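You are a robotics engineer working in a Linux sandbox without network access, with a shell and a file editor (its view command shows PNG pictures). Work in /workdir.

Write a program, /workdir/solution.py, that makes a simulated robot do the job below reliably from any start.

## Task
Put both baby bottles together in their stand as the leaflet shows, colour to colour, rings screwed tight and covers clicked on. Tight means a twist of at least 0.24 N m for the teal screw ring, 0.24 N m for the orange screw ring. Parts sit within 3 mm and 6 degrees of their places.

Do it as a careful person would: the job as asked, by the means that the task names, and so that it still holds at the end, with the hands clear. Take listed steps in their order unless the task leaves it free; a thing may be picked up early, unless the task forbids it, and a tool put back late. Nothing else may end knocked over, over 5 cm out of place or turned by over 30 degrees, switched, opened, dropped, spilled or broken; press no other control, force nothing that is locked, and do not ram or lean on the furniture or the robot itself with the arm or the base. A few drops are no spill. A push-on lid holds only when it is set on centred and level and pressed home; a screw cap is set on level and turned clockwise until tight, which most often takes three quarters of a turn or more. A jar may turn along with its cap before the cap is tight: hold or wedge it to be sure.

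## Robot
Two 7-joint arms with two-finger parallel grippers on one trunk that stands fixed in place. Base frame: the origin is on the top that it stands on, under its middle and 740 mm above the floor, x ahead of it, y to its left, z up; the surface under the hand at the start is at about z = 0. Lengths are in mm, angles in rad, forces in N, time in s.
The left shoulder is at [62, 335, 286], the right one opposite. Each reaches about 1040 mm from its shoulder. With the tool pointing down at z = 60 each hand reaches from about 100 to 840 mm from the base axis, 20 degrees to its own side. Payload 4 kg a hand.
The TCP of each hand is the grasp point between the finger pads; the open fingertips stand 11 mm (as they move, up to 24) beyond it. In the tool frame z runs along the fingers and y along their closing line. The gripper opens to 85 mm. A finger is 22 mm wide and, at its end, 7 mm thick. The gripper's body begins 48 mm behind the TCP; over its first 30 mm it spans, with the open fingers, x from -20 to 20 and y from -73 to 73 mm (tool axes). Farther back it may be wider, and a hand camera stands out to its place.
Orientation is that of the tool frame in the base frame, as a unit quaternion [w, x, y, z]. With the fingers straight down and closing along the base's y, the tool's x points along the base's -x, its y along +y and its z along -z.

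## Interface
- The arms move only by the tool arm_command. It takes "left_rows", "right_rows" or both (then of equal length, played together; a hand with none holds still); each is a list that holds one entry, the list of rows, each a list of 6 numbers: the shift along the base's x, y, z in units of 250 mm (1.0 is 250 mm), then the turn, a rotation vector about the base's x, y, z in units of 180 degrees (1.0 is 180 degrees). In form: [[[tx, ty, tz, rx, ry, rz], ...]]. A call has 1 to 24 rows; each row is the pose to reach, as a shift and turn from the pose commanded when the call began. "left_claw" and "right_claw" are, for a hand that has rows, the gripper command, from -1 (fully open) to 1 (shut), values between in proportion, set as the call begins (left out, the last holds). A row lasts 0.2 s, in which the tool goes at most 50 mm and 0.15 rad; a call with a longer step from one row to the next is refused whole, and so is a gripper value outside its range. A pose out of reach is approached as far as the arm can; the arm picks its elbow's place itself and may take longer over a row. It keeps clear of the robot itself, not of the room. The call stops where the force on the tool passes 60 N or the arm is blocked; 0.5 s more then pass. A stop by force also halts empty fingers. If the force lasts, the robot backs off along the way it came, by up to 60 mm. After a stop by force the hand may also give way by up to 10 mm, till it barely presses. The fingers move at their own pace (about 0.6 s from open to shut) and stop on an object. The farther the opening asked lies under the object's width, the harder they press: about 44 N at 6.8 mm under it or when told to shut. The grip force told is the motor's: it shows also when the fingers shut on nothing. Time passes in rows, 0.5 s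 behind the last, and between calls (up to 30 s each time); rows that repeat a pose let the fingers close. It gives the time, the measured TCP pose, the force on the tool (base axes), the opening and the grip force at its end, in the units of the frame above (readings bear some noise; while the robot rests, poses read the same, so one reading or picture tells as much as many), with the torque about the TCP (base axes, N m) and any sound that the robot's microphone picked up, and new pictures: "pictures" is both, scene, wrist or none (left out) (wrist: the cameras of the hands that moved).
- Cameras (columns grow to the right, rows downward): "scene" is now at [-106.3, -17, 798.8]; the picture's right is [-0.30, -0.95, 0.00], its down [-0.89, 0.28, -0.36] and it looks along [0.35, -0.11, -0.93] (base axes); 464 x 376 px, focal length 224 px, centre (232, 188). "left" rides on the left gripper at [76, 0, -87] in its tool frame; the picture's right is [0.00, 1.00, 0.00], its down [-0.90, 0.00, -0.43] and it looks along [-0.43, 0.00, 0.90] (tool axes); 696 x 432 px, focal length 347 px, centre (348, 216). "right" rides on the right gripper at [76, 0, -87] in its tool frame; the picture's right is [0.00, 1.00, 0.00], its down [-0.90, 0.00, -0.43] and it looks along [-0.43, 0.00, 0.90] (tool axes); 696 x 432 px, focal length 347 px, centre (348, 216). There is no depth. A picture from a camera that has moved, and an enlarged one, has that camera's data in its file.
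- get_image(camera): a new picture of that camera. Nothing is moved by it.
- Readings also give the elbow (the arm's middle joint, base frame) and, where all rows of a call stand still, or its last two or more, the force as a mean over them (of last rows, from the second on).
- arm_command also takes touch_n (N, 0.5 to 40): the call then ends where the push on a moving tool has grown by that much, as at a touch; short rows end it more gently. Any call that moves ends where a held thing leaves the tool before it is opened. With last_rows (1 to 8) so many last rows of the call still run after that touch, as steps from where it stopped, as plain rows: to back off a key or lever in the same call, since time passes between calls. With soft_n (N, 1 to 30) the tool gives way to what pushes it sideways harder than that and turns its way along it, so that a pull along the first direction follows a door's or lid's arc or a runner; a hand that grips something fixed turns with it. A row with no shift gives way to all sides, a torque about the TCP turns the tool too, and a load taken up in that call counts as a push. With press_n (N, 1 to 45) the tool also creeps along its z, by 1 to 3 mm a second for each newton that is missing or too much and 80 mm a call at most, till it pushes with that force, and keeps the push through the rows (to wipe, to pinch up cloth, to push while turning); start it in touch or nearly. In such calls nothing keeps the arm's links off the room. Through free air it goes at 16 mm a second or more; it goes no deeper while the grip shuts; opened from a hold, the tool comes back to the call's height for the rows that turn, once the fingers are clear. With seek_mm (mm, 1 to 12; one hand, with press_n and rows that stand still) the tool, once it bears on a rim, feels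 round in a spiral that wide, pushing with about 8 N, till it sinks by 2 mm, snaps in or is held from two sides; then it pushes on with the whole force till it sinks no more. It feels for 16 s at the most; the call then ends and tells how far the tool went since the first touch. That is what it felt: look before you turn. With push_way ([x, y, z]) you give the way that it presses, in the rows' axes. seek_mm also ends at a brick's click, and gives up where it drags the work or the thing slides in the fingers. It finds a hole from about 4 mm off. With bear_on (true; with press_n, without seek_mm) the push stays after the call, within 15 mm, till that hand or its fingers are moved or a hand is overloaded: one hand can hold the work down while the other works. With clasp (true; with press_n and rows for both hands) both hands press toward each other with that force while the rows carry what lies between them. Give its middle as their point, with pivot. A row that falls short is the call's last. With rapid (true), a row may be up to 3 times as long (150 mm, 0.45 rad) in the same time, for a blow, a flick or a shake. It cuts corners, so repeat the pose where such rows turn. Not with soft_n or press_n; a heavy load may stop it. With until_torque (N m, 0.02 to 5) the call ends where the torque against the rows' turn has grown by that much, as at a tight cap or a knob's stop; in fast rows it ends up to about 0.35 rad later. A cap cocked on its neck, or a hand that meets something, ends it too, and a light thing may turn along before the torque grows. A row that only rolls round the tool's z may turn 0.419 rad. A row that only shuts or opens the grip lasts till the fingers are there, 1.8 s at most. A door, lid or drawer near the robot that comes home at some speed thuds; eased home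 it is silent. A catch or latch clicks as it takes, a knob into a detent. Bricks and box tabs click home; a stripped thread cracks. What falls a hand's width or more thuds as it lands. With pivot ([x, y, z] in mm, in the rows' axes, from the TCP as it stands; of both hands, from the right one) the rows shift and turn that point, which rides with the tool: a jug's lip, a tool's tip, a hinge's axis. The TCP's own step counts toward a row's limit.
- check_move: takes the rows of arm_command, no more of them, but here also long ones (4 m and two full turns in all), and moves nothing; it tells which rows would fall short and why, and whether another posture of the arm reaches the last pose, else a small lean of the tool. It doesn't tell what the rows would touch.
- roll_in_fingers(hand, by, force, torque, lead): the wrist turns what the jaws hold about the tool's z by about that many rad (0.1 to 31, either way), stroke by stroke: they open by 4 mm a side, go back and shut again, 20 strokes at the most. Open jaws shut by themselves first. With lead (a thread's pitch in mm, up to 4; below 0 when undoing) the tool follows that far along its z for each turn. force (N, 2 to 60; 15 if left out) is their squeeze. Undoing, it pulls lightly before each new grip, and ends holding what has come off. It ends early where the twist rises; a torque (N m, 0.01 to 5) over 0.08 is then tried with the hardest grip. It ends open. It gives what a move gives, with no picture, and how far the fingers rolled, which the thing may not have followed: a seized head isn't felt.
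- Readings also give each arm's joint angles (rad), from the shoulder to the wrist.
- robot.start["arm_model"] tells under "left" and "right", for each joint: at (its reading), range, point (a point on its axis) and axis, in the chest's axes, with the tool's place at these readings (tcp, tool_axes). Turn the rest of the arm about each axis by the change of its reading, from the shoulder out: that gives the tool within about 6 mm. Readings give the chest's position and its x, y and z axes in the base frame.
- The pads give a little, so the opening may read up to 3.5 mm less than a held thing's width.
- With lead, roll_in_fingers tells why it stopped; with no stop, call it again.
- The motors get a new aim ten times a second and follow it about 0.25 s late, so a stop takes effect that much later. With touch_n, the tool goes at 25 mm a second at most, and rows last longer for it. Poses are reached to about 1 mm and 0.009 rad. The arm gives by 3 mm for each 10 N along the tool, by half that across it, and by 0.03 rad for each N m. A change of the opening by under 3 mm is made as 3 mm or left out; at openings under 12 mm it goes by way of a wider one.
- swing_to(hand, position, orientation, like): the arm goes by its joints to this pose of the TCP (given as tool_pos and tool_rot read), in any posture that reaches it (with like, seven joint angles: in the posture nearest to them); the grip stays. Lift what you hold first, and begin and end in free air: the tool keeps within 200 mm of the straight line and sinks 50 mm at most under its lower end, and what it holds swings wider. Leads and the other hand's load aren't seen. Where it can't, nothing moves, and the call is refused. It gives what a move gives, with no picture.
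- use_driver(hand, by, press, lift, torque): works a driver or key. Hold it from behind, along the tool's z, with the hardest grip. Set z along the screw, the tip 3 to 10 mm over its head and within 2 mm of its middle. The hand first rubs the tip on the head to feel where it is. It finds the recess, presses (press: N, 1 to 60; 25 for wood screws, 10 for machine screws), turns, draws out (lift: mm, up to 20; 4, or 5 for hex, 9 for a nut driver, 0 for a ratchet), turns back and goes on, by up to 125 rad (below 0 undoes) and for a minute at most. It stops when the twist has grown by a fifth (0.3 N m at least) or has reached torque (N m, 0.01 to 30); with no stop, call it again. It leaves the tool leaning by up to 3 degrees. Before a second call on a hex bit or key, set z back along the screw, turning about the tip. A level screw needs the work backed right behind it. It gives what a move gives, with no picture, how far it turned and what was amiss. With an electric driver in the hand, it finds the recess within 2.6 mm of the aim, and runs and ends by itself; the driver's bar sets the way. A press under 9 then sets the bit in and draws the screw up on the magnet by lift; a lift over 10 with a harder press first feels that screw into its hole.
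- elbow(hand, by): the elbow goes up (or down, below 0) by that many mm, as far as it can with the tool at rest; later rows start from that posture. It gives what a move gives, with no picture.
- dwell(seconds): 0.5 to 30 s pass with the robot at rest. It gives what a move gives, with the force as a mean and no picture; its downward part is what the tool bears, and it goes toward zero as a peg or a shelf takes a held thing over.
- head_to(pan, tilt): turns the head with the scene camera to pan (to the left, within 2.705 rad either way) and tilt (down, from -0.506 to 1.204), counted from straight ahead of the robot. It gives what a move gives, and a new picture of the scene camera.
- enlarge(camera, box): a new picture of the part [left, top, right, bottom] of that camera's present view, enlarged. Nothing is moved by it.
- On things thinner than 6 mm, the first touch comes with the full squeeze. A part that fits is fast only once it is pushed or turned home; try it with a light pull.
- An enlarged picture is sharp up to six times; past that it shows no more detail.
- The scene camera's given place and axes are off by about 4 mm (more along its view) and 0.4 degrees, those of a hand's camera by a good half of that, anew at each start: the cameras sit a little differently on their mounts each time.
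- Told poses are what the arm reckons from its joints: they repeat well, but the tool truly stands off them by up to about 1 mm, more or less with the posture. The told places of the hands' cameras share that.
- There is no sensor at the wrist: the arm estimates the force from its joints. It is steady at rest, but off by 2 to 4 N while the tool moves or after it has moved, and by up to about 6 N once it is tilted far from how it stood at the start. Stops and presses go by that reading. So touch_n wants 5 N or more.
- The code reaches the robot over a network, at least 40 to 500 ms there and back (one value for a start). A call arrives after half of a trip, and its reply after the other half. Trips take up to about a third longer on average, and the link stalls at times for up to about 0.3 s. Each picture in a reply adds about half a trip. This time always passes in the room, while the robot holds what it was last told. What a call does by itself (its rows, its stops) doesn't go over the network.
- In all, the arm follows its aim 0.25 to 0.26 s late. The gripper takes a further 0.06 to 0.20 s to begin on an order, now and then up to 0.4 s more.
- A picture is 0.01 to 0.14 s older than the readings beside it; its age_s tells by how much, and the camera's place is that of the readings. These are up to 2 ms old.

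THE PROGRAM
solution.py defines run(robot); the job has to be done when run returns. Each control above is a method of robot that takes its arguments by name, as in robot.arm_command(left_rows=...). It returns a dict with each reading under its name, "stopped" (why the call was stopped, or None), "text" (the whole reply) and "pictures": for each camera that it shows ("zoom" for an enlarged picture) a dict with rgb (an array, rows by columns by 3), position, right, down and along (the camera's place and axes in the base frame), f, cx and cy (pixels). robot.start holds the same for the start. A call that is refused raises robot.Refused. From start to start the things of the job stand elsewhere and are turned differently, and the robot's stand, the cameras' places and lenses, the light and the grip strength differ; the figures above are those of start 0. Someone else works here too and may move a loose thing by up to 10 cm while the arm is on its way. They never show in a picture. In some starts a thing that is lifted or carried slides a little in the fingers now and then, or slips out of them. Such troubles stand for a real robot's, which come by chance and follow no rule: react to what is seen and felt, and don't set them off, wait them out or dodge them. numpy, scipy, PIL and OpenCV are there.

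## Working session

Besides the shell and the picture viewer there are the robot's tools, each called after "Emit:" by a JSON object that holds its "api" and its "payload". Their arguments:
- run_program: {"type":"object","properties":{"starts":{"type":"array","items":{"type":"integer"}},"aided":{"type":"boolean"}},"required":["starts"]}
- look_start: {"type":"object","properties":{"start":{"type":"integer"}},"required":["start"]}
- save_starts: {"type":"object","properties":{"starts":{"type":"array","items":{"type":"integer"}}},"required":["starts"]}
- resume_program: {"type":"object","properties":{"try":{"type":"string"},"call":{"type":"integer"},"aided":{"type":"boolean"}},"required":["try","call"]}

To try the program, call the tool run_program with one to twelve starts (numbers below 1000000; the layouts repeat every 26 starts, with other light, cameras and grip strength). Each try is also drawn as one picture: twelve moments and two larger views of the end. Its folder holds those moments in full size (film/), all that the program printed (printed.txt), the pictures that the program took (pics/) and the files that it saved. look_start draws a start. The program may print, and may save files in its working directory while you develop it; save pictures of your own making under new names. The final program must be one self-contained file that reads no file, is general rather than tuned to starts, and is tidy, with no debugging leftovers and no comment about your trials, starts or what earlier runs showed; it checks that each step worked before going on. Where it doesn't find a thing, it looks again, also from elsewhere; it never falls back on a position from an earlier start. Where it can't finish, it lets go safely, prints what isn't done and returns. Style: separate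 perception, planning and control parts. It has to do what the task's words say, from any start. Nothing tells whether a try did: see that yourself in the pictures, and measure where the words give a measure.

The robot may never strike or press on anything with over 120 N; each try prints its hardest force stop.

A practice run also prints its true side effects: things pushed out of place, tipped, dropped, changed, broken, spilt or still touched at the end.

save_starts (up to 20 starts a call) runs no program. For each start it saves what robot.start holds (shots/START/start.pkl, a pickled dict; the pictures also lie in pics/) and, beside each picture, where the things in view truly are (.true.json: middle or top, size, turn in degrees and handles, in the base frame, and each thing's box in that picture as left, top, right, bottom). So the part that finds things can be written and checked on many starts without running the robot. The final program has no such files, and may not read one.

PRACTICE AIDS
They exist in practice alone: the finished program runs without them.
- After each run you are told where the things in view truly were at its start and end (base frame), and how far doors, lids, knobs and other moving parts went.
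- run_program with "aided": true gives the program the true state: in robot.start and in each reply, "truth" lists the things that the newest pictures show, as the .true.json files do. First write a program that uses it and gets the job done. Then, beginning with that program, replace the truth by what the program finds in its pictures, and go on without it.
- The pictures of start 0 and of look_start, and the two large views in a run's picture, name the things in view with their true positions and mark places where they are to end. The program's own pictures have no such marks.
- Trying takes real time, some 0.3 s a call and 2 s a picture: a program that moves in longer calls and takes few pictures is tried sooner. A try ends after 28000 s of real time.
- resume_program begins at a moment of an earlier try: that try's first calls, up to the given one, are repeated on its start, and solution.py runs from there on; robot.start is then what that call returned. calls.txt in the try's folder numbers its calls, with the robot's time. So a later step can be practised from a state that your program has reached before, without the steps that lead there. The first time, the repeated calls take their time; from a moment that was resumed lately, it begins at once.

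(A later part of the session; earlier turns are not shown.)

```bash
cd /workdir; sed -n 301,600p src/d_planning.py; cat src/e_control.py
```

```text
    shove: np.ndarray = None  # a shift over the table that takes the place of the lift


@dataclass
class Reach:
    side: str
    poses: list  # of the tool, from outside to the grasp
    outside: np.ndarray  # the posture at the first pose
    there: np.ndarray  # and at the last
    cost: float


def pinch(height, width, lean, spin=0.0, depth=5):
    """The tool's pose in a part's frame, with the lowest point of the pads at the given height."""
    corner = (11 - depth) * np.clip(-lean / 0.45, -1, 1)
    drop = depth * np.cos(lean) + (11 - abs(corner)) * abs(np.sin(lean))
    return frame((height + drop) * Z) @ turn(Z, spin) @ turn(Y, lean) @ DOWN @ frame([-corner, 0, depth - finger_tip(width)])


def release_pose(seat, kind, hold):
    """Where a held part is let go: on its seat, but for a vent as far above it as keeps the fingers off the rim."""
    tips = apply(seat @ np.linalg.inv(hold), box((-11, 11), (0,), (finger_tip(FITTINGS[kind].width),)))
    return moved(seat, max(0, RIM + 1.5 - tips[:, 2].min()) * Z) if kind == "vent" else seat


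def lays(kind, hold):
    """The poses at the origin in which a part so held can be laid on the table, the best first."""
    leans = np.linspace(-1.3, 1.3, 131)
    poses = turn(Y, leans) @ DOWN @ hold
    misses = [np.abs(np.arccos(np.clip(poses[:, 2, 2], -1, 1)) - rest) + 0.03 * np.abs(leans) for rest in RESTS[kind]]
    return [resting(kind, poses[np.argmin(miss)]) for miss in misses if miss.min() < 0.15]


class Planner:
    """Chooses hands, grasps and postures. It moves nothing."""

    def __init__(self, arms, world, postures):
        self.arms, self.world, self.postures = arms, world, postures
        self.rng = np.random.default_rng(1)
        self.failed = set()  # keys of grasps that the robot could not carry out

    def other(self, side):
        return next(name for name in self.arms if name != side)

    def space(self, side, other_q=None, **kinds):
        other = self.other(side)
        other_q = self.postures(other) if other_q is None else other_q
        return Space(self.arms[side], self.world, self.arms[other], other_q, **kinds)

    def free_space(self, side, **kinds):
        """The space of an arm while the other one rests."""
        return self.space(side, self.rest(self.other(side)), **kinds)

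    def rest(self, side):
        """A raised posture that is out of the other arm's way and out of the head camera's view."""
        arm = self.arms[side]
        q = np.array([[swing, 0.05, 0, 0.9, 0, 0.5, 0] for swing in (0, 0.3, -0.3, 0.6, -0.6)]) * arm.signs
        centres, radii = arm.balls(q, hand_balls(85))
        gaps = [Wall(normal, offset, 0, 0).gaps(centres[:, 4:], radii[4:]) for normal, offset, walled in self.world.edges if walled]
        q = q[np.argmax(np.min(gaps + [np.full(len(q), 30)], axis=0))]
        q[6] = self.postures(side)[6]
        return q

    def effort(self, side, q):
        return 0.35 * np.abs(q - self.postures(side)).max(axis=-1)

    def lookouts(self, side, point, stand_off):
        """Postures in which a hand points at a place on the table, with their costs, the best first."""
        for lean in (0, 0.45, 0.9):
            tools = frame(point * (1, 1, 0)) @ turn(Z, SPINS) @ turn(Y, lean) @ DOWN @ frame(-stand_off * Z)
            _, cost, (q,) = self.free_space(side).options(tools, hand_balls(85), [[]])
            if len(q):
                return sorted(zip(cost + self.effort(side, q) + 3 * lean, q), key=lambda option: option[0])
        return []

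    def lookout(self, point):
        """An arm and a posture in which its camera has a place on the table well in view, or None."""
        found = [(cost, side, q) for side in self.arms for cost, q in self.lookouts(side, point, 250)[:1]]
        return min(found, key=lambda option: option[0])[1:] if found else None

    def roll_overs(self, side):
        """Crisp things, each with postures in which the hand points at it and which differ by a roll of the wrist."""
        found, space = [], self.free_space(side)
        for thing in self.world.all("ring") + self.world.all("teat"):
            for cost, q in self.lookouts(side, thing.middle(), 145)[:1]:
                rolled = np.c_[np.tile(q[:6], (21, 1)), np.linspace(2, -2, 21) * (1 if q[6] > 0 else -1)]
                if space.spare(rolled, hand_balls(85)).min() > 12:
                    found.append((cost + (thing.kind != "ring"), thing, rolled[::10]))
        return [option[1:] for option in sorted(found, key=lambda option: option[0])]

    def ways_to_grip(self, part):
        """Groups of grasps from which the part can be mounted; within a group they differ by a spin about its axis."""
        fit = FITTINGS[part.kind]
        for rank, lean in enumerate(fit.leans):
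            tools = np.array([pinch(fit.grip_at, fit.width, lean, spin, fit.depth) for spin in SPINS])
            level = np.abs((part.pose @ tools)[:, 2, 1])
            yield lean, tools, np.linalg.inv(tools[0]), 0.45 * rank + 6 * level, fit.width + 20, fit.squeeze

    def ways_to_fetch(self, part):
        """Grasps of a lying vent by its tube, which the closing fingers swing into line. They are only good for moving
        it over the table."""
        if part.kind == "vent" and tilt_of(part.pose) > 1:
            skews = np.linspace(-1, 1, 15)
            for lean, spin in [(0, 0), (0.5, 0)] + [(lean, np.pi) for lean in (0, 0.5, 0.8, 1.0, 1.12)]:
                tools = self.astride(part, 40, 2, 7, lean, spin + skews)
                hold = np.linalg.inv(part.pose @ tools[len(skews) // 2]) @ part.pose
                yield (lean, spin), tools, hold, 1 + lean + 4 * np.abs(skews), 48, 2

    def astride(self, part, out, height, width, lean, skews):
        """Tool poses in a lying vent's frame, at a distance out from its tip and skewed to it about the vertical."""
        heading = np.arctan2(part.pose[1, 2], part.pose[0, 2])
        place = apply(part.pose, out * Z[None])[0] * (1, 1, 0)
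        return np.linalg.inv(part.pose) @ frame(place) @ [pinch(height, width, lean, heading + skew) for skew in skews]

    def shove(self, part):
        """For a lying vent that no grasp reaches: a move of the open hand that rolls its head round its tip, or None."""
        skews = np.array([-0.8, -0.6, -0.4, 0.4, 0.6, 0.8])
        ways = [(("shove", lean), self.astride(part, 92, 10, 38, lean, skews), None, lean + np.abs(skews), 58, 58)
                for lean in (0.8, 1.0, 1.12) if part.kind == "vent" and tilt_of(part.pose) > 1]
        grasps = [grasp for side in self.arms for group in self.picks(side, part, ways) for grasp in group]
        for grasp in sorted(grasps, key=lambda grasp: grasp.cost):
            tool, head = part.pose @ grasp.tool, 92 * part.pose[:3, 2] * (1, 1, 0)
            shift = rot_about(Z, 0.8 * skews[grasp.key[3]]) @ head - head
            grasp.shove = shift + 9 * np.sign(shift @ tool[:3, 1]) * tool[:3, 1]
            if self.free_space(grasp.side, absent=[part]).hand_fits(moved(tool, grasp.shove)[None], hand_balls(58))[0]:
                return grasp
        return None

    def picks(self, side, part, ways, count=40):
        """For each group of grasps, those that the arm can reach and lift from, the best first."""
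        space = self.free_space(side, close=[part] + self.world.mounted(part.well or ""))
        for name, tools, hold, costs, opening, squeeze in ways:
            world_tools, hand = part.pose @ tools, hand_balls(opening)
            for lift in (max(110, 50 + FITTINGS[part.kind].entry), 60)[:1 if part.well else 2]:
                index, cost, (hover, lifted) = space.options(
                    world_tools, hand, [[(backed(world_tools, HOVER), hand)], [(moved(world_tools, lift * Z), hand)]])
                if len(index):
                    break
            cost = cost + costs[index] + self.effort(side, hover)
            grasps = [Grasp(side, tools[index[i]], hold, opening, squeeze, hover[i], lifted[i], lift, cost[i],
                            (part, side, name, index[i])) for i in np.argsort(cost)]
            grasps = [grasp for grasp in grasps if grasp.key not in self.failed][:count]
            if grasps:
                yield grasps

    def places(self, side, part, hold, goal, entry, well=None):
        """Ways to set a held part down at the goal, turned at will about the vertical.

        Gives the tool poses, their costs and the postures from which the hand looks before it goes down."""
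        space = self.free_space(side, close=self.world.mounted(well or ""), absent=[part])
        width = FITTINGS[part.kind].width
        hand, loaded = hand_balls(width + 14), hand_balls(width, Thing(part.kind, hold))
        tools = frame(goal[:3, 3]) @ turn(Z, SPINS) @ frame(ORIGIN, goal[:3, :3]) @ np.linalg.inv(hold)
        above = moved(tools, (entry + 12) * Z)
        index, cost, (look,) = space.options(tools, hand, [[(above, hand), (backed(above, HOVER), loaded)]])
        return tools[index], cost, look

    def mountings(self, side, part, hold, well):
        seat = self.world.seat(part.kind, well)
        goal = release_pose(seat, part.kind, hold)
        return self.places(side, part, hold, goal, FITTINGS[part.kind].entry - distance(goal, seat), well)

    def direct(self, part, well):
        """The best grasp with which one arm can both take the part and mount it, or None."""
        best = None
        for side in self.arms:
            idle = 0.8 * (np.abs(self.postures(side) - self.rest(side)).max() < 0.2)
            ways = (way for way in self.ways_to_grip(part) if not best or way[3].min() + idle < best.cost - 1)
            for grasps in self.picks(side, part, ways):
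                _, costs, looks = self.mountings(side, part, grasps[0].hold, well)
                for grasp in grasps if len(costs) else ():
                    grasp.cost += idle + (costs + 0.35 * np.abs(looks - grasp.lifted).max(axis=1)).min()
                    best = grasp if not best or grasp.cost < best.cost else best
        return best

    def free_spots(self, part, side):
        """Clear places on the table for the part, the handiest first."""
        spots = np.array([(x, y, 0.0) for x in range(120, 800, 30) for y in range(-600, 601, 30)])
        solids = self.free_space(side, absent=[part]).solids[1:]
        clear = np.min([solid.gaps(spots[:, None] + 20 * Z, np.zeros(1)) for solid in solids]
                       + [offset - spots @ normal - 40 for normal, offset, _ in self.world.edges], axis=0)
        reach = np.array([np.linalg.norm((spots - arm.shoulder)[:, :2], axis=1) for arm in self.arms.values()])
        cost = np.abs(reach - 430).max(axis=0) / 100 + np.maximum(0, 110 - clear) / 15 + self.rng.random(len(spots))
        return spots[clear > 60][np.argsort(cost[clear > 60])]

    def set_down(self, side, part, hold, well=None):
        """A place on the table for a held part; with a well, one from which it can be mounted there.

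        Gives the tool pose and the posture above it, or None."""
        for lying in lays(part.kind, hold):
            middle = replace(part, pose=lying).middle() * (1, 1, 0)
            for spot in self.free_spots(part, side)[:8]:
                goal = moved(lying, spot - middle)
                pivot = frame(np.linalg.inv(goal)[:3] @ np.r_[spot, 1])
                tools, costs, looks = self.places(side, part, hold @ pivot, goal @ pivot, 30)
                for i in np.argsort(costs + self.effort(side, looks))[:12:4]:
                    before, part.pose = part.pose, tools[i] @ hold
                    good = not well or self.direct(part, well)
                    part.pose = before
                    if good:
                        return tools[i], looks[i]
        return None

    def relay(self, part, well):
        """A grasp with which the part can be moved to a handier place, or None."""
        ways = list(self.ways_to_grip(part)) + list(self.ways_to_fetch(part))
        grasps = [group[0] for side in self.arms for group in self.picks(side, part, ways)]
        for grasp in sorted(grasps, key=lambda g: g.cost)[:4]:
            if self.set_down(grasp.side, part, grasp.hold, well):
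                return grasp
        return self.shove(part)

    def slide(self, thing, shift):
        """A grasp with which an upright thing is slid over the table by the shift, or None."""
        ways = list(self.ways_to_grip(thing))
        for grasp in sorted((group[0] for side in self.arms for group in self.picks(side, thing, ways)), key=lambda g: g.cost):
            space, tool = self.free_space(grasp.side, absent=[thing]), (thing.pose @ grasp.tool)[None]
            hand = hand_balls(grasp.opening, Thing(thing.kind, np.linalg.inv(moved(tool[0], -Z)) @ thing.pose))
            if len(space.options(tool, hand, [[(moved(tool, shift), hand), (backed(moved(tool, shift), HOVER), hand)]])[0]):
                return replace(grasp, shove=shift + 0.5 * Z)
        return None

    def make_room(self, part, well):
        """A neighbour that keeps the hands from a part, with a grasp that slides it aside a little; or None."""
        def takeable():
            return self.direct(part, well) or self.relay(part, well)

        others = [thing for thing in self.world.things if thing is not part and thing.kind in FITTINGS
                  and not thing.well and thing.home is None and tilt_of(thing.pose) < 0.1]
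        for thing in sorted(others, key=lambda thing: distance(thing.pose, part.pose))[:3]:
            home, shifts = thing.pose, circle(40, 0, count=8)
            thing.pose = moved(home, 2000 * Z)
            grasp = takeable()
            if grasp:
                way = (part.pose @ grasp.tool)[:3, 2]
                off_line = np.abs(np.cross(home[:3, 3] + shifts - part.middle(), way)[:, 2])
            for shift in shifts[np.argsort(-off_line)[:5]] if grasp else ():
                thing.pose = moved(home, shift)
                good, thing.pose = takeable(), home
                slide = good and self.slide(thing, shift)
                if slide:
                    return slide, thing
            thing.pose = home
        return None

    def from_above(self, thing, height, width, opening):
        """For each arm, the postures that bring the fingertips straight down to a height on a mounted thing.

        Gives the side, the tool pose and the posture above it, the best first."""
        tools = frame(thing.pose[:3, 3]) @ np.array([pinch(height, width, 0, spin) for spin in SPINS])
        hand, found = hand_balls(opening), []
        for side in self.arms:
            space = self.free_space(side, close=self.world.mounted(thing.well))
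            index, cost, (above,) = space.options(tools, hand, [[(moved(tools, 50 * Z), hand)]])
            found += zip(cost + self.effort(side, above), [side] * len(index), tools[index], above)
        return [option[1:] for option in sorted(found, key=lambda option: option[0])]

    def free_roll(self, side, q, well):
        """How far the wrist can roll from q, against the clock and with it, as seen from above."""
        arm, angles = self.arms[side], np.arange(0, 5.6, 0.1)
        space = self.free_space(side, close=self.world.mounted(well))
        clockwise = -np.sign(arm.forward(q)[2][0, 6, 2])
        free = []
        for way in (-clockwise, clockwise):
            rolled = q + np.outer(way * angles, np.eye(7)[6])
            good = (space.spare(rolled, hand_balls(64)) > 0) & (np.abs(rolled[:, 6]) < max(2.65, abs(q[6]) + 0.01))
            free.append(angles[max(0, np.argmin(np.r_[good, False]) - 1)])
        return free

    def reaches(self, side, space, thing, leans, tools, sweep):
        """Ways in to grasps of a mounted thing, from which the hand can also turn it clockwise by the sweep."""
        centre, hand = frame(thing.pose[:3, 3]), hand_balls(70)
        tools = centre @ (turn(Z, SPINS) @ tools[:, None]).reshape(-1, 4, 4)
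        near = backed(tools, 62)
        far, swept = moved(near, 50 * Z), centre @ turn(Z, -sweep) @ np.linalg.inv(centre) @ tools
        index, cost, (there, _, outside) = space.options(tools, hand, [[], [(swept, hand)], [(near, hand), (far, hand)]])
        cost = cost + self.effort(side, outside) + 1.5 * np.abs(np.repeat(leans, len(SPINS)) - leans[0])[index]
        return [Reach(side, [far[i], near[i], tools[i]], *rest) for i, *rest in zip(index, outside, there, cost)]

    def twisting(self, bottle, ring):
        """Ways for one hand to hold a mounted bottle from the side, and for the other to twist its ring; or None."""
        fit, stack = FITTINGS["ring"], self.world.mounted(ring.well)
        flat, steep = (1.5, 1.3, 1.1, 0.9, -1.1, -0.9), (0, 0.4, -0.4, 0.8, 1.2)
        on_bottle = frame(56 * Z) @ turn(Y, flat) @ DOWN @ frame(-6 * Z)
        on_ring = np.array([pinch(fit.grip_at, fit.width, lean) for lean in steep])
        holds = [hold for side in self.arms
                 for hold in self.reaches(side, self.free_space(side, close=[bottle]), bottle, flat, on_bottle, 0)]
        pairs, tried = [], []
        for hold in sorted(holds, key=lambda hold: hold.cost + self.rng.random()):
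            if not any(hold.side == other.side and np.allclose(hold.poses[0], other.poses[0]) for other in tried):
                tried.append(hold)
                side = self.other(hold.side)
                twists = self.reaches(side, self.space(side, hold.there, close=stack), ring, steep, on_ring, SWEEP)
                pairs += [(hold, twist) for twist in twists]
            if pairs and len(tried) >= 4:
                break
        return min(pairs, key=lambda pair: pair[0].cost + pair[1].cost, default=None)
# ======================================================================================================================
# Control
# ======================================================================================================================


class Trouble(Exception):
    """A step did not work out. The job looks again and goes on from what it sees."""


class Link:
    """The robot's controls, with its latest readings and what its microphone picked up."""

    def __init__(self, robot):
        self.robot, self.readings, self.heard = robot, dict(robot.start), []

    def call(self, control, **arguments):
        try:
            reply = getattr(self.robot, control)(**arguments)
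        except self.robot.Refused as refusal:
            raise Trouble(f"{control} was refused: {refusal}") from refusal
        self.readings.update(reply)
        self.heard += [str(reply["heard"])] if reply.get("heard") else []
        return reply

    def picture(self, camera, window=None):
        if window is None:
            return self.call("get_image", camera=camera)["pictures"][camera]
        return self.call("enlarge", camera=camera, box=[int(edge) for edge in window])["pictures"]["zoom"]


class Hand:
    """Moves one arm and its fingers."""

    def __init__(self, link, side, arm):
        self.link, self.side, self.arm = link, side, arm
        self.load = None  # the thing in the fingers
        self.hold = None  # its pose in the tool frame

    def reading(self, name):
        return np.array(self.link.readings[f"{self.side}_{name}"], float)

    @property
    def pose(self):
        return frame(self.reading("tool_pos"), Rotation.from_quat(np.roll(self.reading("tool_rot"), -1)).as_matrix())

    @property
    def joints(self):
        return self.reading("joint angles")

    @property
    def width(self):
        return float(self.reading("width"))

    @property
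    def grips(self):
        return self.reading("grip_force") > 1.5 and self.width > 3

    def balls(self):
        return hand_balls(self.width, self.load and Thing(self.load.kind, self.hold))

    def command(self, shifts, turns, **options):
        """Plays rows of shifts and rotation vectors. Gives why they were stopped, or None."""
        rows = np.c_[np.asarray(shifts) / 250, np.asarray(turns) / np.pi].tolist()
        return self.checked(self.link.call("arm_command", **{f"{self.side}_rows": [rows]}, **options))

    def checked(self, reply):
        stopped = reply["stopped"]
        if stopped and self.load and "left the tool" in stopped:
            raise Trouble(f"the {self.load} slipped out of the {self.side} hand")
        return stopped

    def glide(self, goal, step=30, touch=None):
        """Moves the tool in a straight line. With touch it ends early at that force, and says whether it did."""
        shift = goal[:3, 3] - self.pose[:3, 3]
        twist = Rotation.from_matrix(goal[:3, :3] @ self.pose[:3, :3].T).as_rotvec()
        count = int(max(np.linalg.norm(shift) / step, np.linalg.norm(twist) / 0.14)) + 1
        share = np.minimum(np.arange(1, min(count, 23) + 2) / count, 1)[:, None]
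        stopped = self.command(share * shift, share * twist, **({"touch_n": touch} if touch else {}))
        if stopped and touch and "as much as was asked" in stopped:
            return True
        if stopped:
            raise Trouble(stopped)
        if count > 23:
            return self.glide(goal, step, touch)
        if distance(self.pose, goal) > 5:
            raise Trouble(f"the {self.side} hand fell short by {distance(self.pose, goal):.0f} mm")
        return False

    def settle(self, goal):
        """Moves to a pose and takes out what is left of the error."""
        for _ in range(2):
            if distance(self.pose, goal) > 0.5 or np.abs(self.pose - goal)[:3, :3].max() > 0.01:
                self.glide(goal)

    def swing(self, q):
        goal = self.arm.forward(q)[0][0]
        orientation = np.roll(Rotation.from_matrix(goal[:3, :3]).as_quat(), 1)
        stopped = self.checked(self.link.call("swing_to", hand=self.side, position=goal[:3, 3].tolist(),
                                              orientation=orientation.tolist(), like=q.tolist()))
        if stopped or distance(self.pose, goal) > 15:
            raise Trouble(stopped or f"the {self.side} arm did not arrive")

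    def grip(self, opening):
        """Drives the fingers to an opening, and waits until they stand."""
        for _ in range(3):
            before = self.width
            self.command(np.zeros((3, 3)), np.zeros((3, 3)), **{f"{self.side}_claw": float(1 - opening / 42.5)})
            if abs(self.width - opening) < 0.5 or abs(self.width - before) < 0.4:
                break

    def press(self, force, rows=5):
        return self.command(np.zeros((rows, 3)), np.zeros((rows, 3)), press_n=force)

    def screw(self, angle, force, centre):
        """Turns the tool clockwise about the vertical through centre while it presses down."""
        count = int(angle / 0.14) + 1
        share = np.arange(1, count + 1)[:, None] / count
        drift = np.clip((centre - self.pose[:3, 3]) * (1, 1, 0), -2, 2)
        return self.command(np.minimum(3 * share, 1) * drift, -share * angle * Z, press_n=force)

    def twist(self, angle, centre):
        """Turns the tool clockwise by a small angle about the vertical through centre."""
        return self.command([ORIGIN], [-angle * Z], pivot=((centre - self.pose[:3, 3]) * (1, 1, 0)).tolist())

    def torque(self, count):
        """The mean of some readings at rest of the clockwise torque on the tool, as seen from above."""
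        return -np.mean([self.link.call("dwell", seconds=0.5)[f"{self.side}_torque"][2] for _ in range(count)])

    def ease_off(self, force):
        """Rises after a press, which leaves the arm's aim below the tool."""
        self.command([(6 + 0.8 * force) * Z] * 2, np.zeros((2, 3)))
```

```bash
cd /workdir; cat src/f_job.py; cat dev/debug.py
```

```text
# ======================================================================================================================
# The job
# ======================================================================================================================

TIGHT = 0.24  # N m
ATTEMPTS = 6


def aimed(tool, hold, goal):
    """The tool pose, turned as little as need be, that brings a held part's origin and axis to those of the goal."""
    rot = rot_between((tool @ hold)[:3, 2], goal[:3, 2]) @ tool[:3, :3]
    return frame(goal[:3, 3] - rot @ hold[:3, 3], rot)


class Job:
    def __init__(self, robot):
        self.link, self.world = Link(robot), World()
        self.eyes = Eyes(self.world)
        arms = {side: ArmModel(model, robot.start["chest position"]) for side, model in robot.start["arm_model"].items()}
        self.hands = {side: Hand(self.link, side, arm) for side, arm in arms.items()}
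        self.planner = Planner(arms, self.world, lambda side: self.hands[side].joints)

    def run(self):
        if self.attempt(self.survey):
            self.assemble()
        for holder in self.world.all("holder"):
            self.attempt(self.slide_home, holder)
        for hand in self.hands.values():
            self.recover(hand)
            self.attempt(self.park, hand)
        left = [f"the {kind} of the {well} bottle" for kind, well in self.world.open_steps()]
        print("Not done: " + ", ".join(left) if left else "Both bottles are put together.")

    def report(self, text):
        print(f"{self.link.readings['clock']:.0f} s: {text}")

    def attempt(self, action, *arguments):
        try:
            action(*arguments)
            return True
        except Trouble as trouble:
            self.report(trouble)
            return False

    def assemble(self):
        tried = []
        while (steps := self.world.open_steps()) and tried.count(steps[0]) < ATTEMPTS:
            tried.append(steps[0])
            if not self.attempt(self.step, *steps[0]):
                self.world.upset = True
                for hand in self.hands.values():
                    self.recover(hand)

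    def step(self, kind, well):
        self.search()
        part = next((thing for thing in self.world.mounted(well) if thing.kind == kind), None)
        if not part or not self.seated(part):
            part = self.bring(kind, well, part)
        if kind == "ring":
            if part.pose[2, 3] > RING_TIGHT + 2:
                self.screw(part)
            self.tighten(part)
        if kind == "cover":
            self.click(part)
        part.done = True
        self.report(f"the {kind} of the {well} bottle is in place")

    # ---- Looking

    def robot_pieces(self, hands=True):
        return MAST_PIECES + [piece for hand in self.hands.values() for piece in hand.arm.pieces(hand.joints)[:None if hands else -4]]

    def look(self, hand):
        """A view from a hand's camera, in which the hand's load is measured anew."""
        view = self.eyes.hand_view(self.link.picture(hand.side), self.robot_pieces(False), hand.side, hand.pose, hand.width)
        if hand.load:
            hand.load.pose = hand.pose @ hand.hold
            if not self.eyes.in_hand(view, hand.load, hand.pose, hand.width):
                raise Trouble(f"the {hand.load} is no longer in the {hand.side} hand")
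            hand.hold = np.linalg.inv(hand.pose) @ hand.load.pose
        return view

    def overview(self):
        """Goes over the table with the head's camera. Gives the things that it shows."""
        for hand in self.hands.values():
            self.park(hand)
        view = View(self.link.picture("scene"), self.robot_pieces())
        if not self.world.all("stand"):
            self.eyes.room(view)
        tiles = [self.link.picture("scene", window) for window in windows(view, self.world.table)]
        return self.eyes.review(View(mosaic(tiles), view.robot))

    def look_at(self, place):
        lookout = self.planner.lookout(place)
        if lookout:
            self.go(self.hands[lookout[0]], lookout[1])
            self.eyes.review(self.look(self.hands[lookout[0]]))

    def look_round(self, places):
        for place in places:
            if self.world.missing():
                self.attempt(self.look_at, place)

    def sweep(self):
        """Goes over the table with the hands' cameras for as long as anything is missing."""
        places = apply(self.world.table.pose, box((-450, -150, 150, 450), (-260, 0, 260), (0,)))
        for thing in self.world.missing()[:1]:
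            self.look_round(sorted(places, key=lambda place: np.linalg.norm(place - thing.middle())))
        if self.world.missing():
            raise Trouble("not found: " + ", ".join(map(str, self.world.missing())))

    def survey(self):
        self.eyes.room(View(self.link.readings["pictures"]["scene"], self.robot_pieces()))
        self.overview()
        self.sweep()
        for hand in self.hands.values():
            any(self.attempt(self.calibrate, hand, *option) for option in self.planner.roll_overs(hand.side))
        self.search()
        self.look_at(self.world.all("stand")[0].middle())

    def calibrate(self, hand, thing, postures):
        views, tools = [], []
        for q in postures:
            self.go(hand, q)
            views.append(self.look(hand))
            tools.append(hand.pose)
        self.eyes.review(views[0])
        if not self.eyes.calibrate(hand.side, thing, views, tools):
            raise Trouble(f"the {hand.side} camera's views of the {thing} do not agree")

    def search(self):
        """Finds again what is missing. What the head's camera finds is checked from close by."""
        self.look_round([thing.middle() for thing in self.world.missing()])
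        sought = self.world.missing()
        if sought:
            glimpsed = [thing for thing in self.overview() if thing in sought]
            for thing in glimpsed:
                self.world.lose(thing)
            self.look_round([thing.middle() for thing in glimpsed])
            self.sweep()

    def check_stand(self, hand, well):
        """Measures a well and what it holds from where a hand is."""
        if not self.eyes.on_stand(self.look(hand), well):
            raise Trouble(f"the stand or the top of its {well} bottle is not where it was")

    # ---- Moving about

    def travel(self, hand, q):
        space = self.planner.space(hand.side)
        way = space.path(hand.joints, q, hand.balls(), self.planner.rng)
        if not way:
            raise Trouble(f"no free path for the {hand.side} arm")
        for posture in way:
            try:
                hand.swing(posture)
            except Trouble:
                g = space.gaps(np.linspace(hand.joints, posture, 9), hand.balls())
                DEBUG('SWING', hand.side, hand.joints.tolist(), posture.round(3).tolist(), self.hands[self.planner.other(hand.side)].joints.tolist(), g[:, -21:].min(axis=1).round(), g[:, 1:5].min(axis=1).round())
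                raise

    def park(self, hand):
        rest = self.planner.rest(hand.side)
        if np.abs(hand.joints - rest).max() > 0.15:
            self.travel(hand, rest)

    def go(self, hand, q):
        """Travels to a posture once the other arm is out of the way."""
        self.park(self.hands[self.planner.other(hand.side)])
        self.travel(hand, q)

    def clear_way(self, hand, goal, close):
        """Whether the tool can go straight to the goal."""
        space = self.planner.space(hand.side, close=close)
        return np.isfinite(space.track(hand.joints[None], hand.pose[None], goal[None], hand_balls(hand.width))[1][0])

    def withdraw(self, hand):
        """Takes a hand out from among the things, straight up or back along its fingers."""
        if hand.pose[2, 3] < 190:
            goals = [moved(hand.pose, 70 * Z), backed(hand.pose, 60), moved(hand.pose, 35 * Z)]
            q, miss = hand.arm.follow(np.tile(hand.joints, (3, 1)), np.array(goals), 8)
            hand.glide(goals[np.argmax((miss < 2) & (hand.arm.room(q) > 0.03))], step=15)

    def recover(self, hand):
        """Frees a hand after trouble: what it still holds goes back on the table."""
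        if hand.load:
            self.attempt(self.withdraw, hand)
            if self.attempt(self.look, hand):
                self.attempt(self.put_down, hand)
        if hand.load or hand.width < 60:
            if hand.load:
                self.world.lose(hand.load)
            hand.load = None
            self.attempt(hand.grip, min(85, hand.width + 16))
        self.attempt(self.withdraw, hand)

    # ---- Taking and setting down

    def bring(self, kind, well, part=None):
        """Mounts a part, by way of a handier place on the table if no one grasp will do."""
        for _ in range(6):
            self.search()
            candidates = [part] if part and part.well else self.world.loose(kind, well)
            grasps = [(self.planner.direct(thing, well), thing) for thing in candidates]
            direct = sorted((pair for pair in grasps if pair[0]), key=lambda pair: pair[0].cost)
            grasp, thing = direct[0] if direct else (self.planner.relay(candidates[0], well), candidates[0])
            if not grasp and not self.planner.failed:
                grasp, thing = self.planner.make_room(thing, well) or (None, thing)
            if not grasp:
                self.planner.failed.clear()
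                raise Trouble(f"no way to take the {thing}")
            hand = self.hands[grasp.side]
            if self.take(hand, thing, grasp):
                if direct and self.mount(hand, well):
                    return thing
                self.put_down(hand, well)
        raise Trouble(f"the {kind} has not reached its place yet")

    def take(self, hand, part, grasp):
        """Grips and lifts a part. Gives False, with nothing touched, if it is not as the grasp was planned for."""
        planned = part.pose @ grasp.tool
        self.planner.failed.add(grasp.key)
        hand.grip(grasp.opening)
        self.go(hand, grasp.posture)
        for stand_off in (HOVER / 2, 0):
            view = self.look(hand)
            seen = part in self.eyes.review(view) or (part.well and self.eyes.set_on(view, part))
            tool = part.pose @ grasp.tool
            if not seen or np.abs(tool - planned)[:3, :3].max() > 0.3 or distance(tool, planned) > (30 if stand_off else 8):
                if seen:
                    self.planner.failed.discard(grasp.key)
                hand.glide(backed(hand.pose, 0 if stand_off else HOVER / 2))
                return False
            if not self.clear_way(hand, tool, [part] + self.world.mounted(part.well or "")):
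                raise Trouble(f"the way to the {part} is not clear")
            planned = tool
            if hand.glide(backed(tool, stand_off), step=20 if stand_off else 5, touch=None if stand_off else 9):
                raise Trouble(f"the hand met something on its way to the {part}")
        hand.settle(tool)
        if grasp.shove is not None:
            part.home = part.pose[:3, 3]
            hand.grip(grasp.squeeze)
            hand.glide(moved(tool, grasp.shove), step=4, touch=9)
            hand.grip(grasp.opening)
            part.pose, part.doubt = moved(part.pose, (hand.pose - tool)[:3, 3] * (1, 1, 0)), UNKNOWN
            hand.glide(backed(hand.pose, HOVER), step=15)
            self.eyes.review(self.look(hand))
            return False
        hand.grip(grasp.squeeze)
        if not hand.grips:
            raise Trouble(f"the fingers missed the {part}")
        hand.load, hand.hold, part.well = part, grasp.hold, None
        self.world.things.remove(part)
        self.planner.failed.discard(grasp.key)
        hand.glide(moved(hand.pose, grasp.lift * Z), step=15)
        self.look(hand)
        return True

    def mount(self, hand, well):
        """Sets the held part on its bottle. Gives False, still holding it, if it cannot be done with this hold."""
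        part, entry = hand.load, FITTINGS[hand.load.kind].entry

        def aim(height):
            """The tool pose that holds the part so high over its seat, or no lower than where it is let go."""
            seat = self.world.seat(part.kind, well)
            lowest = distance(release_pose(seat, part.kind, hand.hold), seat)
            return aimed(hand.pose, hand.hold, moved(seat, max(height, lowest) * Z))

        for _ in range(3):
            tools, costs, looks = self.planner.mountings(hand.side, part, hand.hold, well)
            if not len(tools):
                return False
            best = np.argmin(costs + self.planner.effort(hand.side, looks))
            self.go(hand, looks[best])
            self.check_stand(hand, well)
            if distance(aim(0), tools[best]) < 25 and self.clear_way(hand, aim(entry + 12), self.world.mounted(well)):
                break
        else:
            return False
        if not any(self.lower(hand, well, aim) for _ in range(2)):
            return False
        self.let_go(hand)
        part.pose, part.well, part.doubt = self.world.seat(part.kind, well), well, 1.5**2 * np.eye(2)
        hand.glide(moved(hand.pose, 35 * Z), step=15)
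        if not self.eyes.set_on(self.look(hand), part):
            self.world.lose(part)
        hand.glide(moved(hand.pose, 25 * Z), step=20)
        if not self.seated(part):
            raise Trouble(f"the {part} does not sit right")
        return True

    def lower(self, hand, well, aim):
        """Lowers the held part onto its seat, with a look on the way. Where it is blocked, lifts it and gives False."""
        entry = FITTINGS[hand.load.kind].entry
        for height in (entry + 12, min(entry + 6, 24)):
            if hand.glide(aim(height), step=15 if height > entry else 5, touch=9 if height < entry else None):
                break
            self.check_stand(hand, well)
            hand.settle(aim(height))
        else:
            hand.glide(moved(aim(0), -0.7 * Z), step=3, touch=6)
        DEBUG('lower', hand.load, (hand.pose - aim(0))[:3, 3].round(1), hand.reading('ft_force'), hand.width, hand.reading('grip_force'))
        if hand.pose[2, 3] < aim(0)[2, 3] + 4:
            return True
        hand.glide(moved(hand.pose, (aim(entry + 12) - hand.pose)[2, 3] * Z), step=10)
        return False

    def put_down(self, hand, well=None):
        part = hand.load
        found = self.planner.set_down(hand.side, part, hand.hold, well) or self.planner.set_down(hand.side, part, hand.hold)
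        if not found:
            raise Trouble(f"no place to set the {part} down")
        tool, posture = found
        goal = tool @ hand.hold
        self.go(hand, posture)
        self.eyes.review(self.look(hand))
        tool = aimed(hand.pose, hand.hold, goal)
        hand.glide(moved(tool, 42 * Z))
        if not self.clear_way(hand, moved(tool, 3 * Z), []):
            raise Trouble(f"the place for the {part} is not clear")
        hand.glide(tool, step=5, touch=6)
        self.let_go(hand)
        part.pose, part.doubt = resting(part.kind, part.pose), UNKNOWN
        hand.glide(moved(hand.pose, 42 * Z), step=15)
        hand.glide(backed(hand.pose, HOVER))
        self.eyes.review(self.look(hand))

    def slide_home(self, thing):
        grasp = thing.home is not None and self.planner.slide(thing, thing.home - thing.pose[:3, 3])
        if grasp:
            self.take(self.hands[grasp.side], thing, grasp)

    def let_go(self, hand):
        hand.load.pose = hand.pose @ hand.hold
        hand.grip(max(hand.width, FITTINGS[hand.load.kind].width) + 14)
        self.world.things.append(hand.load)
        hand.load = None

    def seated(self, part):
        """Whether a part, as last seen, sits on what lies under it."""
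        if not part.well:
            return False
        under = [thing for thing in self.world.mounted(part.well) if ORDER.index(thing.kind) < ORDER.index(part.kind)]
        centre = under[-1].pose[:3, 3] if under else self.world.well_place(part.well)
        height = part.pose[2, 3] - FITTINGS[part.kind].seat
        return np.linalg.norm((part.middle() - centre)[:2]) < 4 and tilt_of(part.pose) < 0.12 and -8 < height < 4

    # ---- Screwing and clicking

    def come_over(self, part, height, width, opening):
        """Brings a hand straight above a mounted part. Gives the hand and its pose with the fingertips at the height."""
        for _ in range(3):
            options = self.planner.from_above(part, height, width, opening)[:30]
            if not options:
                break
            if part.kind == "ring":
                rolls = [sum(self.planner.free_roll(side, q, part.well)) for side, _, q in options]
                options = [option for option, roll in zip(options, rolls) if roll > 0.8 * max(rolls)]
            side, tool, q = options[0]
            hand = self.hands[side]
            hand.grip(max(opening, 64))
            self.go(hand, q)
            self.check_stand(hand, part.well)
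            goal = frame(part.pose[:3, 3]) @ pinch(height, width, 0)
            if distance(goal, tool) < 15:
                return hand, frame(goal[:3, 3], tool[:3, :3])
        raise Trouble(f"no hand can come over the {part}")

    def roll(self, hand, angle, place):
        """Turns an open hand clockwise about the vertical, and brings it upright to the place."""
        heading = np.arctan2(-hand.pose[1, 0], -hand.pose[0, 0])
        for share in np.linspace(0, 1, int(abs(angle) / 2.8) + 2)[1:]:
            hand.glide(frame(place) @ turn(Z, heading - share * angle) @ DOWN)

    def screw(self, ring):
        """Runs a ring down its thread, stroke by stroke, with the fingertips pressing on its ledge."""
        hand, tool = self.come_over(ring, RING_LEDGE, 48.4, 64)
        if hand.glide(moved(tool, 4 * Z), step=5, touch=9):
            raise Trouble("the hand met something on its way to the ring")
        place, tight = tool[:3, 3], tool[2, 3] + RING_TIGHT - ring.pose[2, 3]
        record = [(0.0, place[2])]  # the angle turned and the tool's height

        def home():
            turned, height = record[-1]
            earlier = [before for angle, before in record[1:] if angle < turned - 1.6]
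            return turned > 18 or (earlier and earlier[-1] - height < 0.5 and height < tight + 1.5)

        while not home():
            back, forth = self.planner.free_roll(hand.side, hand.joints, ring.well)
            if back + forth < 0.5:
                raise Trouble("no room to turn the ring")
            self.roll(hand, -back, place + 4 * Z)
            self.roll(hand, 0, place + 1.5 * Z)
            hand.grip(0)
            if not 44 < hand.width < 56:
                raise Trouble("the fingers missed the ring")
            stopped, count = hand.press(10), int(back + forth) + 1
            for _ in range(count):
                if not stopped and not home():
                    stopped = hand.screw((back + forth) / count, 10 if record[-1][0] < 2.5 else 20, place)
                    record.append((record[-1][0] + (back + forth) / count, hand.pose[2, 3]))
            place = np.r_[place[:2], hand.pose[2, 3]]
            hand.grip(62)
            hand.ease_off(20)
            DEBUG('stroke', np.round(record[-7:], 1).tolist(), round(tight, 1))
            if stopped:
                raise Trouble(stopped)
        self.roll(hand, 0, place + 50 * Z)
        ring.pose = moved(ring.pose, (place[2] - tool[2, 3]) * Z)
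        self.eyes.set_on(self.look(hand), ring)
        if abs(ring.pose[2, 3] - RING_TIGHT) > 2.5 or tilt_of(ring.pose) > 0.1:
            raise Trouble(f"the {ring} has not run down its thread")

    @contextmanager
    def around(self, reach, thing):
        """Has a hand stand open round a mounted thing, and takes it out again afterwards."""
        hand, before = self.hands[reach.side], thing.pose[:3, 3]
        hand.grip(70)
        self.travel(hand, reach.outside)
        self.check_stand(hand, thing.well)
        if np.linalg.norm(thing.pose[:3, 3] - before) > 10:
            raise Trouble("the stand has been moved")
        far, near, tool = moved(np.array(reach.poses), (thing.pose[:3, 3] - before) * (1, 1, 0))
        try:
            hand.glide(near, step=20)
            if hand.glide(tool, step=5, touch=9):
                raise Trouble(f"the hand met something on its way to the {thing}")
            hand.settle(tool)
            yield hand
        finally:
            hand.grip(70)
            hand.glide(near, step=15)
            hand.glide(far)
            self.park(hand)

    def tighten(self, ring):
        """Twists a ring while the other hand holds the bottle and measures the twist."""
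        bottle = self.world.mounted(ring.well)[0]
        reaches = self.planner.twisting(bottle, ring)
        if not reaches:
            raise Trouble(f"no way to hold the {bottle} and twist its ring")
        self.park(self.hands[reaches[1].side])
        with self.around(reaches[0], bottle) as holder:
            holder.grip(30)
            with self.around(reaches[1], ring) as turner:
                start, idle, most = turner.pose, holder.torque(5), 0
                for _ in range(12):
                    turner.grip(0)
                    if not (holder.grips and turner.grips):
                        raise Trouble(f"the hands missed the {bottle} or its ring")
                    for _ in range(4):
                        if most < 2 * TIGHT and not turner.twist(SWEEP / 4, ring.pose[:3, 3]):
                            most = max(most, holder.torque(3) - idle)
                            DEBUG('twist', round(most, 2), idle, holder.reading('torque'), turner.reading('torque'), holder.reading('ft_force'), holder.reading('grip_force'), turner.reading('grip_force'), holder.width, turner.width)
                    if most > 1.4 * TIGHT:
                        print(f"The {ring} took a twist of {most:.2f} N m.")
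                        return
                    turner.grip(66)
                    turner.settle(start)
        raise Trouble(f"the {ring} took only {most:.2f} N m")

    def click(self, cover):
        """Presses a cover home with the shut fingers."""
        hand, tool = self.come_over(cover, 47, 0, 0)
        hand.grip(0)
        hand.glide(moved(tool, 10 * Z), step=20)
        hand.glide(moved(tool, -5 * Z), step=3, touch=6)
        hand.press(25, rows=8)
        top = hand.pose[2, 3] - finger_tip(0)
        hand.ease_off(25)
        hand.glide(moved(tool, 50 * Z))
        DEBUG('click', top, self.link.heard)
        if top > FITTINGS["cover"].seat + 47 + 1.5:
            raise Trouble(f"the {cover} has not clicked home")


def run(robot):
    Job(robot).run()
import pickle,inspect
_print=print
def print(*a):
    with open("log.txt","a") as f: _print(*a,file=f)
    if str(a[0]).startswith(("Not done","Both")): _print(*a)
LOG=[];SEEN=[];JOB=None;NV=[0]
def DEBUG(*a): print('  [%.0f]'%JOB.link.readings['clock'],*a)
def _flush():
    if SEEN: print('     v%d'%(NV[0]-1),' | '.join(str(x).replace('np.float64','').replace('np.float32','').replace('np.True_','T').replace('np.False_','F').replace("'",'').replace(', ',',').replace('None,','').replace('(','').replace(')','') for x in SEEN if not(isinstance(x,tuple) and len(x)==5 and x[3]<0.2))); SEEN.clear()
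    for t,m,u,c,me in LOG:
        if me>0.5 and NV[0]>1: print('     cand',t,t.middle()[:2].round(),u,'%.2f %.2f c%.1f m%.2f'%(m.score,m.shown,c,me))
    LOG.clear()
def _save(pic,**k):
    _flush()
    d={a:b for a,b in pic.items() if a!='rgb'}; d['png']=cv2.imencode('.png',pic['rgb'])[1]; d.update(k); d['truth']=JOB.link.readings.get('truth')
    d['things']=[(t.kind,t.colour,t.well,t.pose) for t in JOB.world.things]; d['lost']=[(t.kind,t.colour,t.well,t.pose) for t in JOB.world.lost]
    d['clock']=JOB.link.readings['clock']; d['Q']={s:h.joints for s,h in JOB.hands.items()}; d['table']=JOB.world.table and JOB.world.table.pose; d['upset']=JOB.world.upset
    pickle.dump(d,open('view%03d.pkl'%NV[0],'wb')); NV[0]+=1
_look,_mosaic,_init,_report=Job.look,mosaic,Job.__init__,Job.report
def look(self,hand):
    real=self.link.picture; st=inspect.stack(); where=st[1].function if st[1].function not in('check_stand','attempt') else st[2].function
    def picture(cam):
        p=real(cam); _save(p,side=hand.side,tool=hand.pose,width=hand.width,load=hand.load and (hand.load.kind,hand.load.colour),hold=hand.hold,where=where,corr=self.eyes.corrections[hand.side]); SEEN.append('%s:%s@%.0f'%(where,hand.side[0],self.link.readings['clock'])); return p
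    self.link.picture=picture
    try: return _look(self,hand)
    finally: self.link.picture=real
def mosaic(tiles):
    m=_mosaic(tiles); _save(m,where='mosaic'); return m
def init(self,robot):
    global JOB; JOB=self; _init(self,robot); pickle.dump({k:v for k,v in robot.start.items() if k!='pictures'},open('start.pkl','wb'))
def report(self,text): _flush(); _report(self,text)
Job.look,Job.__init__,Job.report=look,init,report
```

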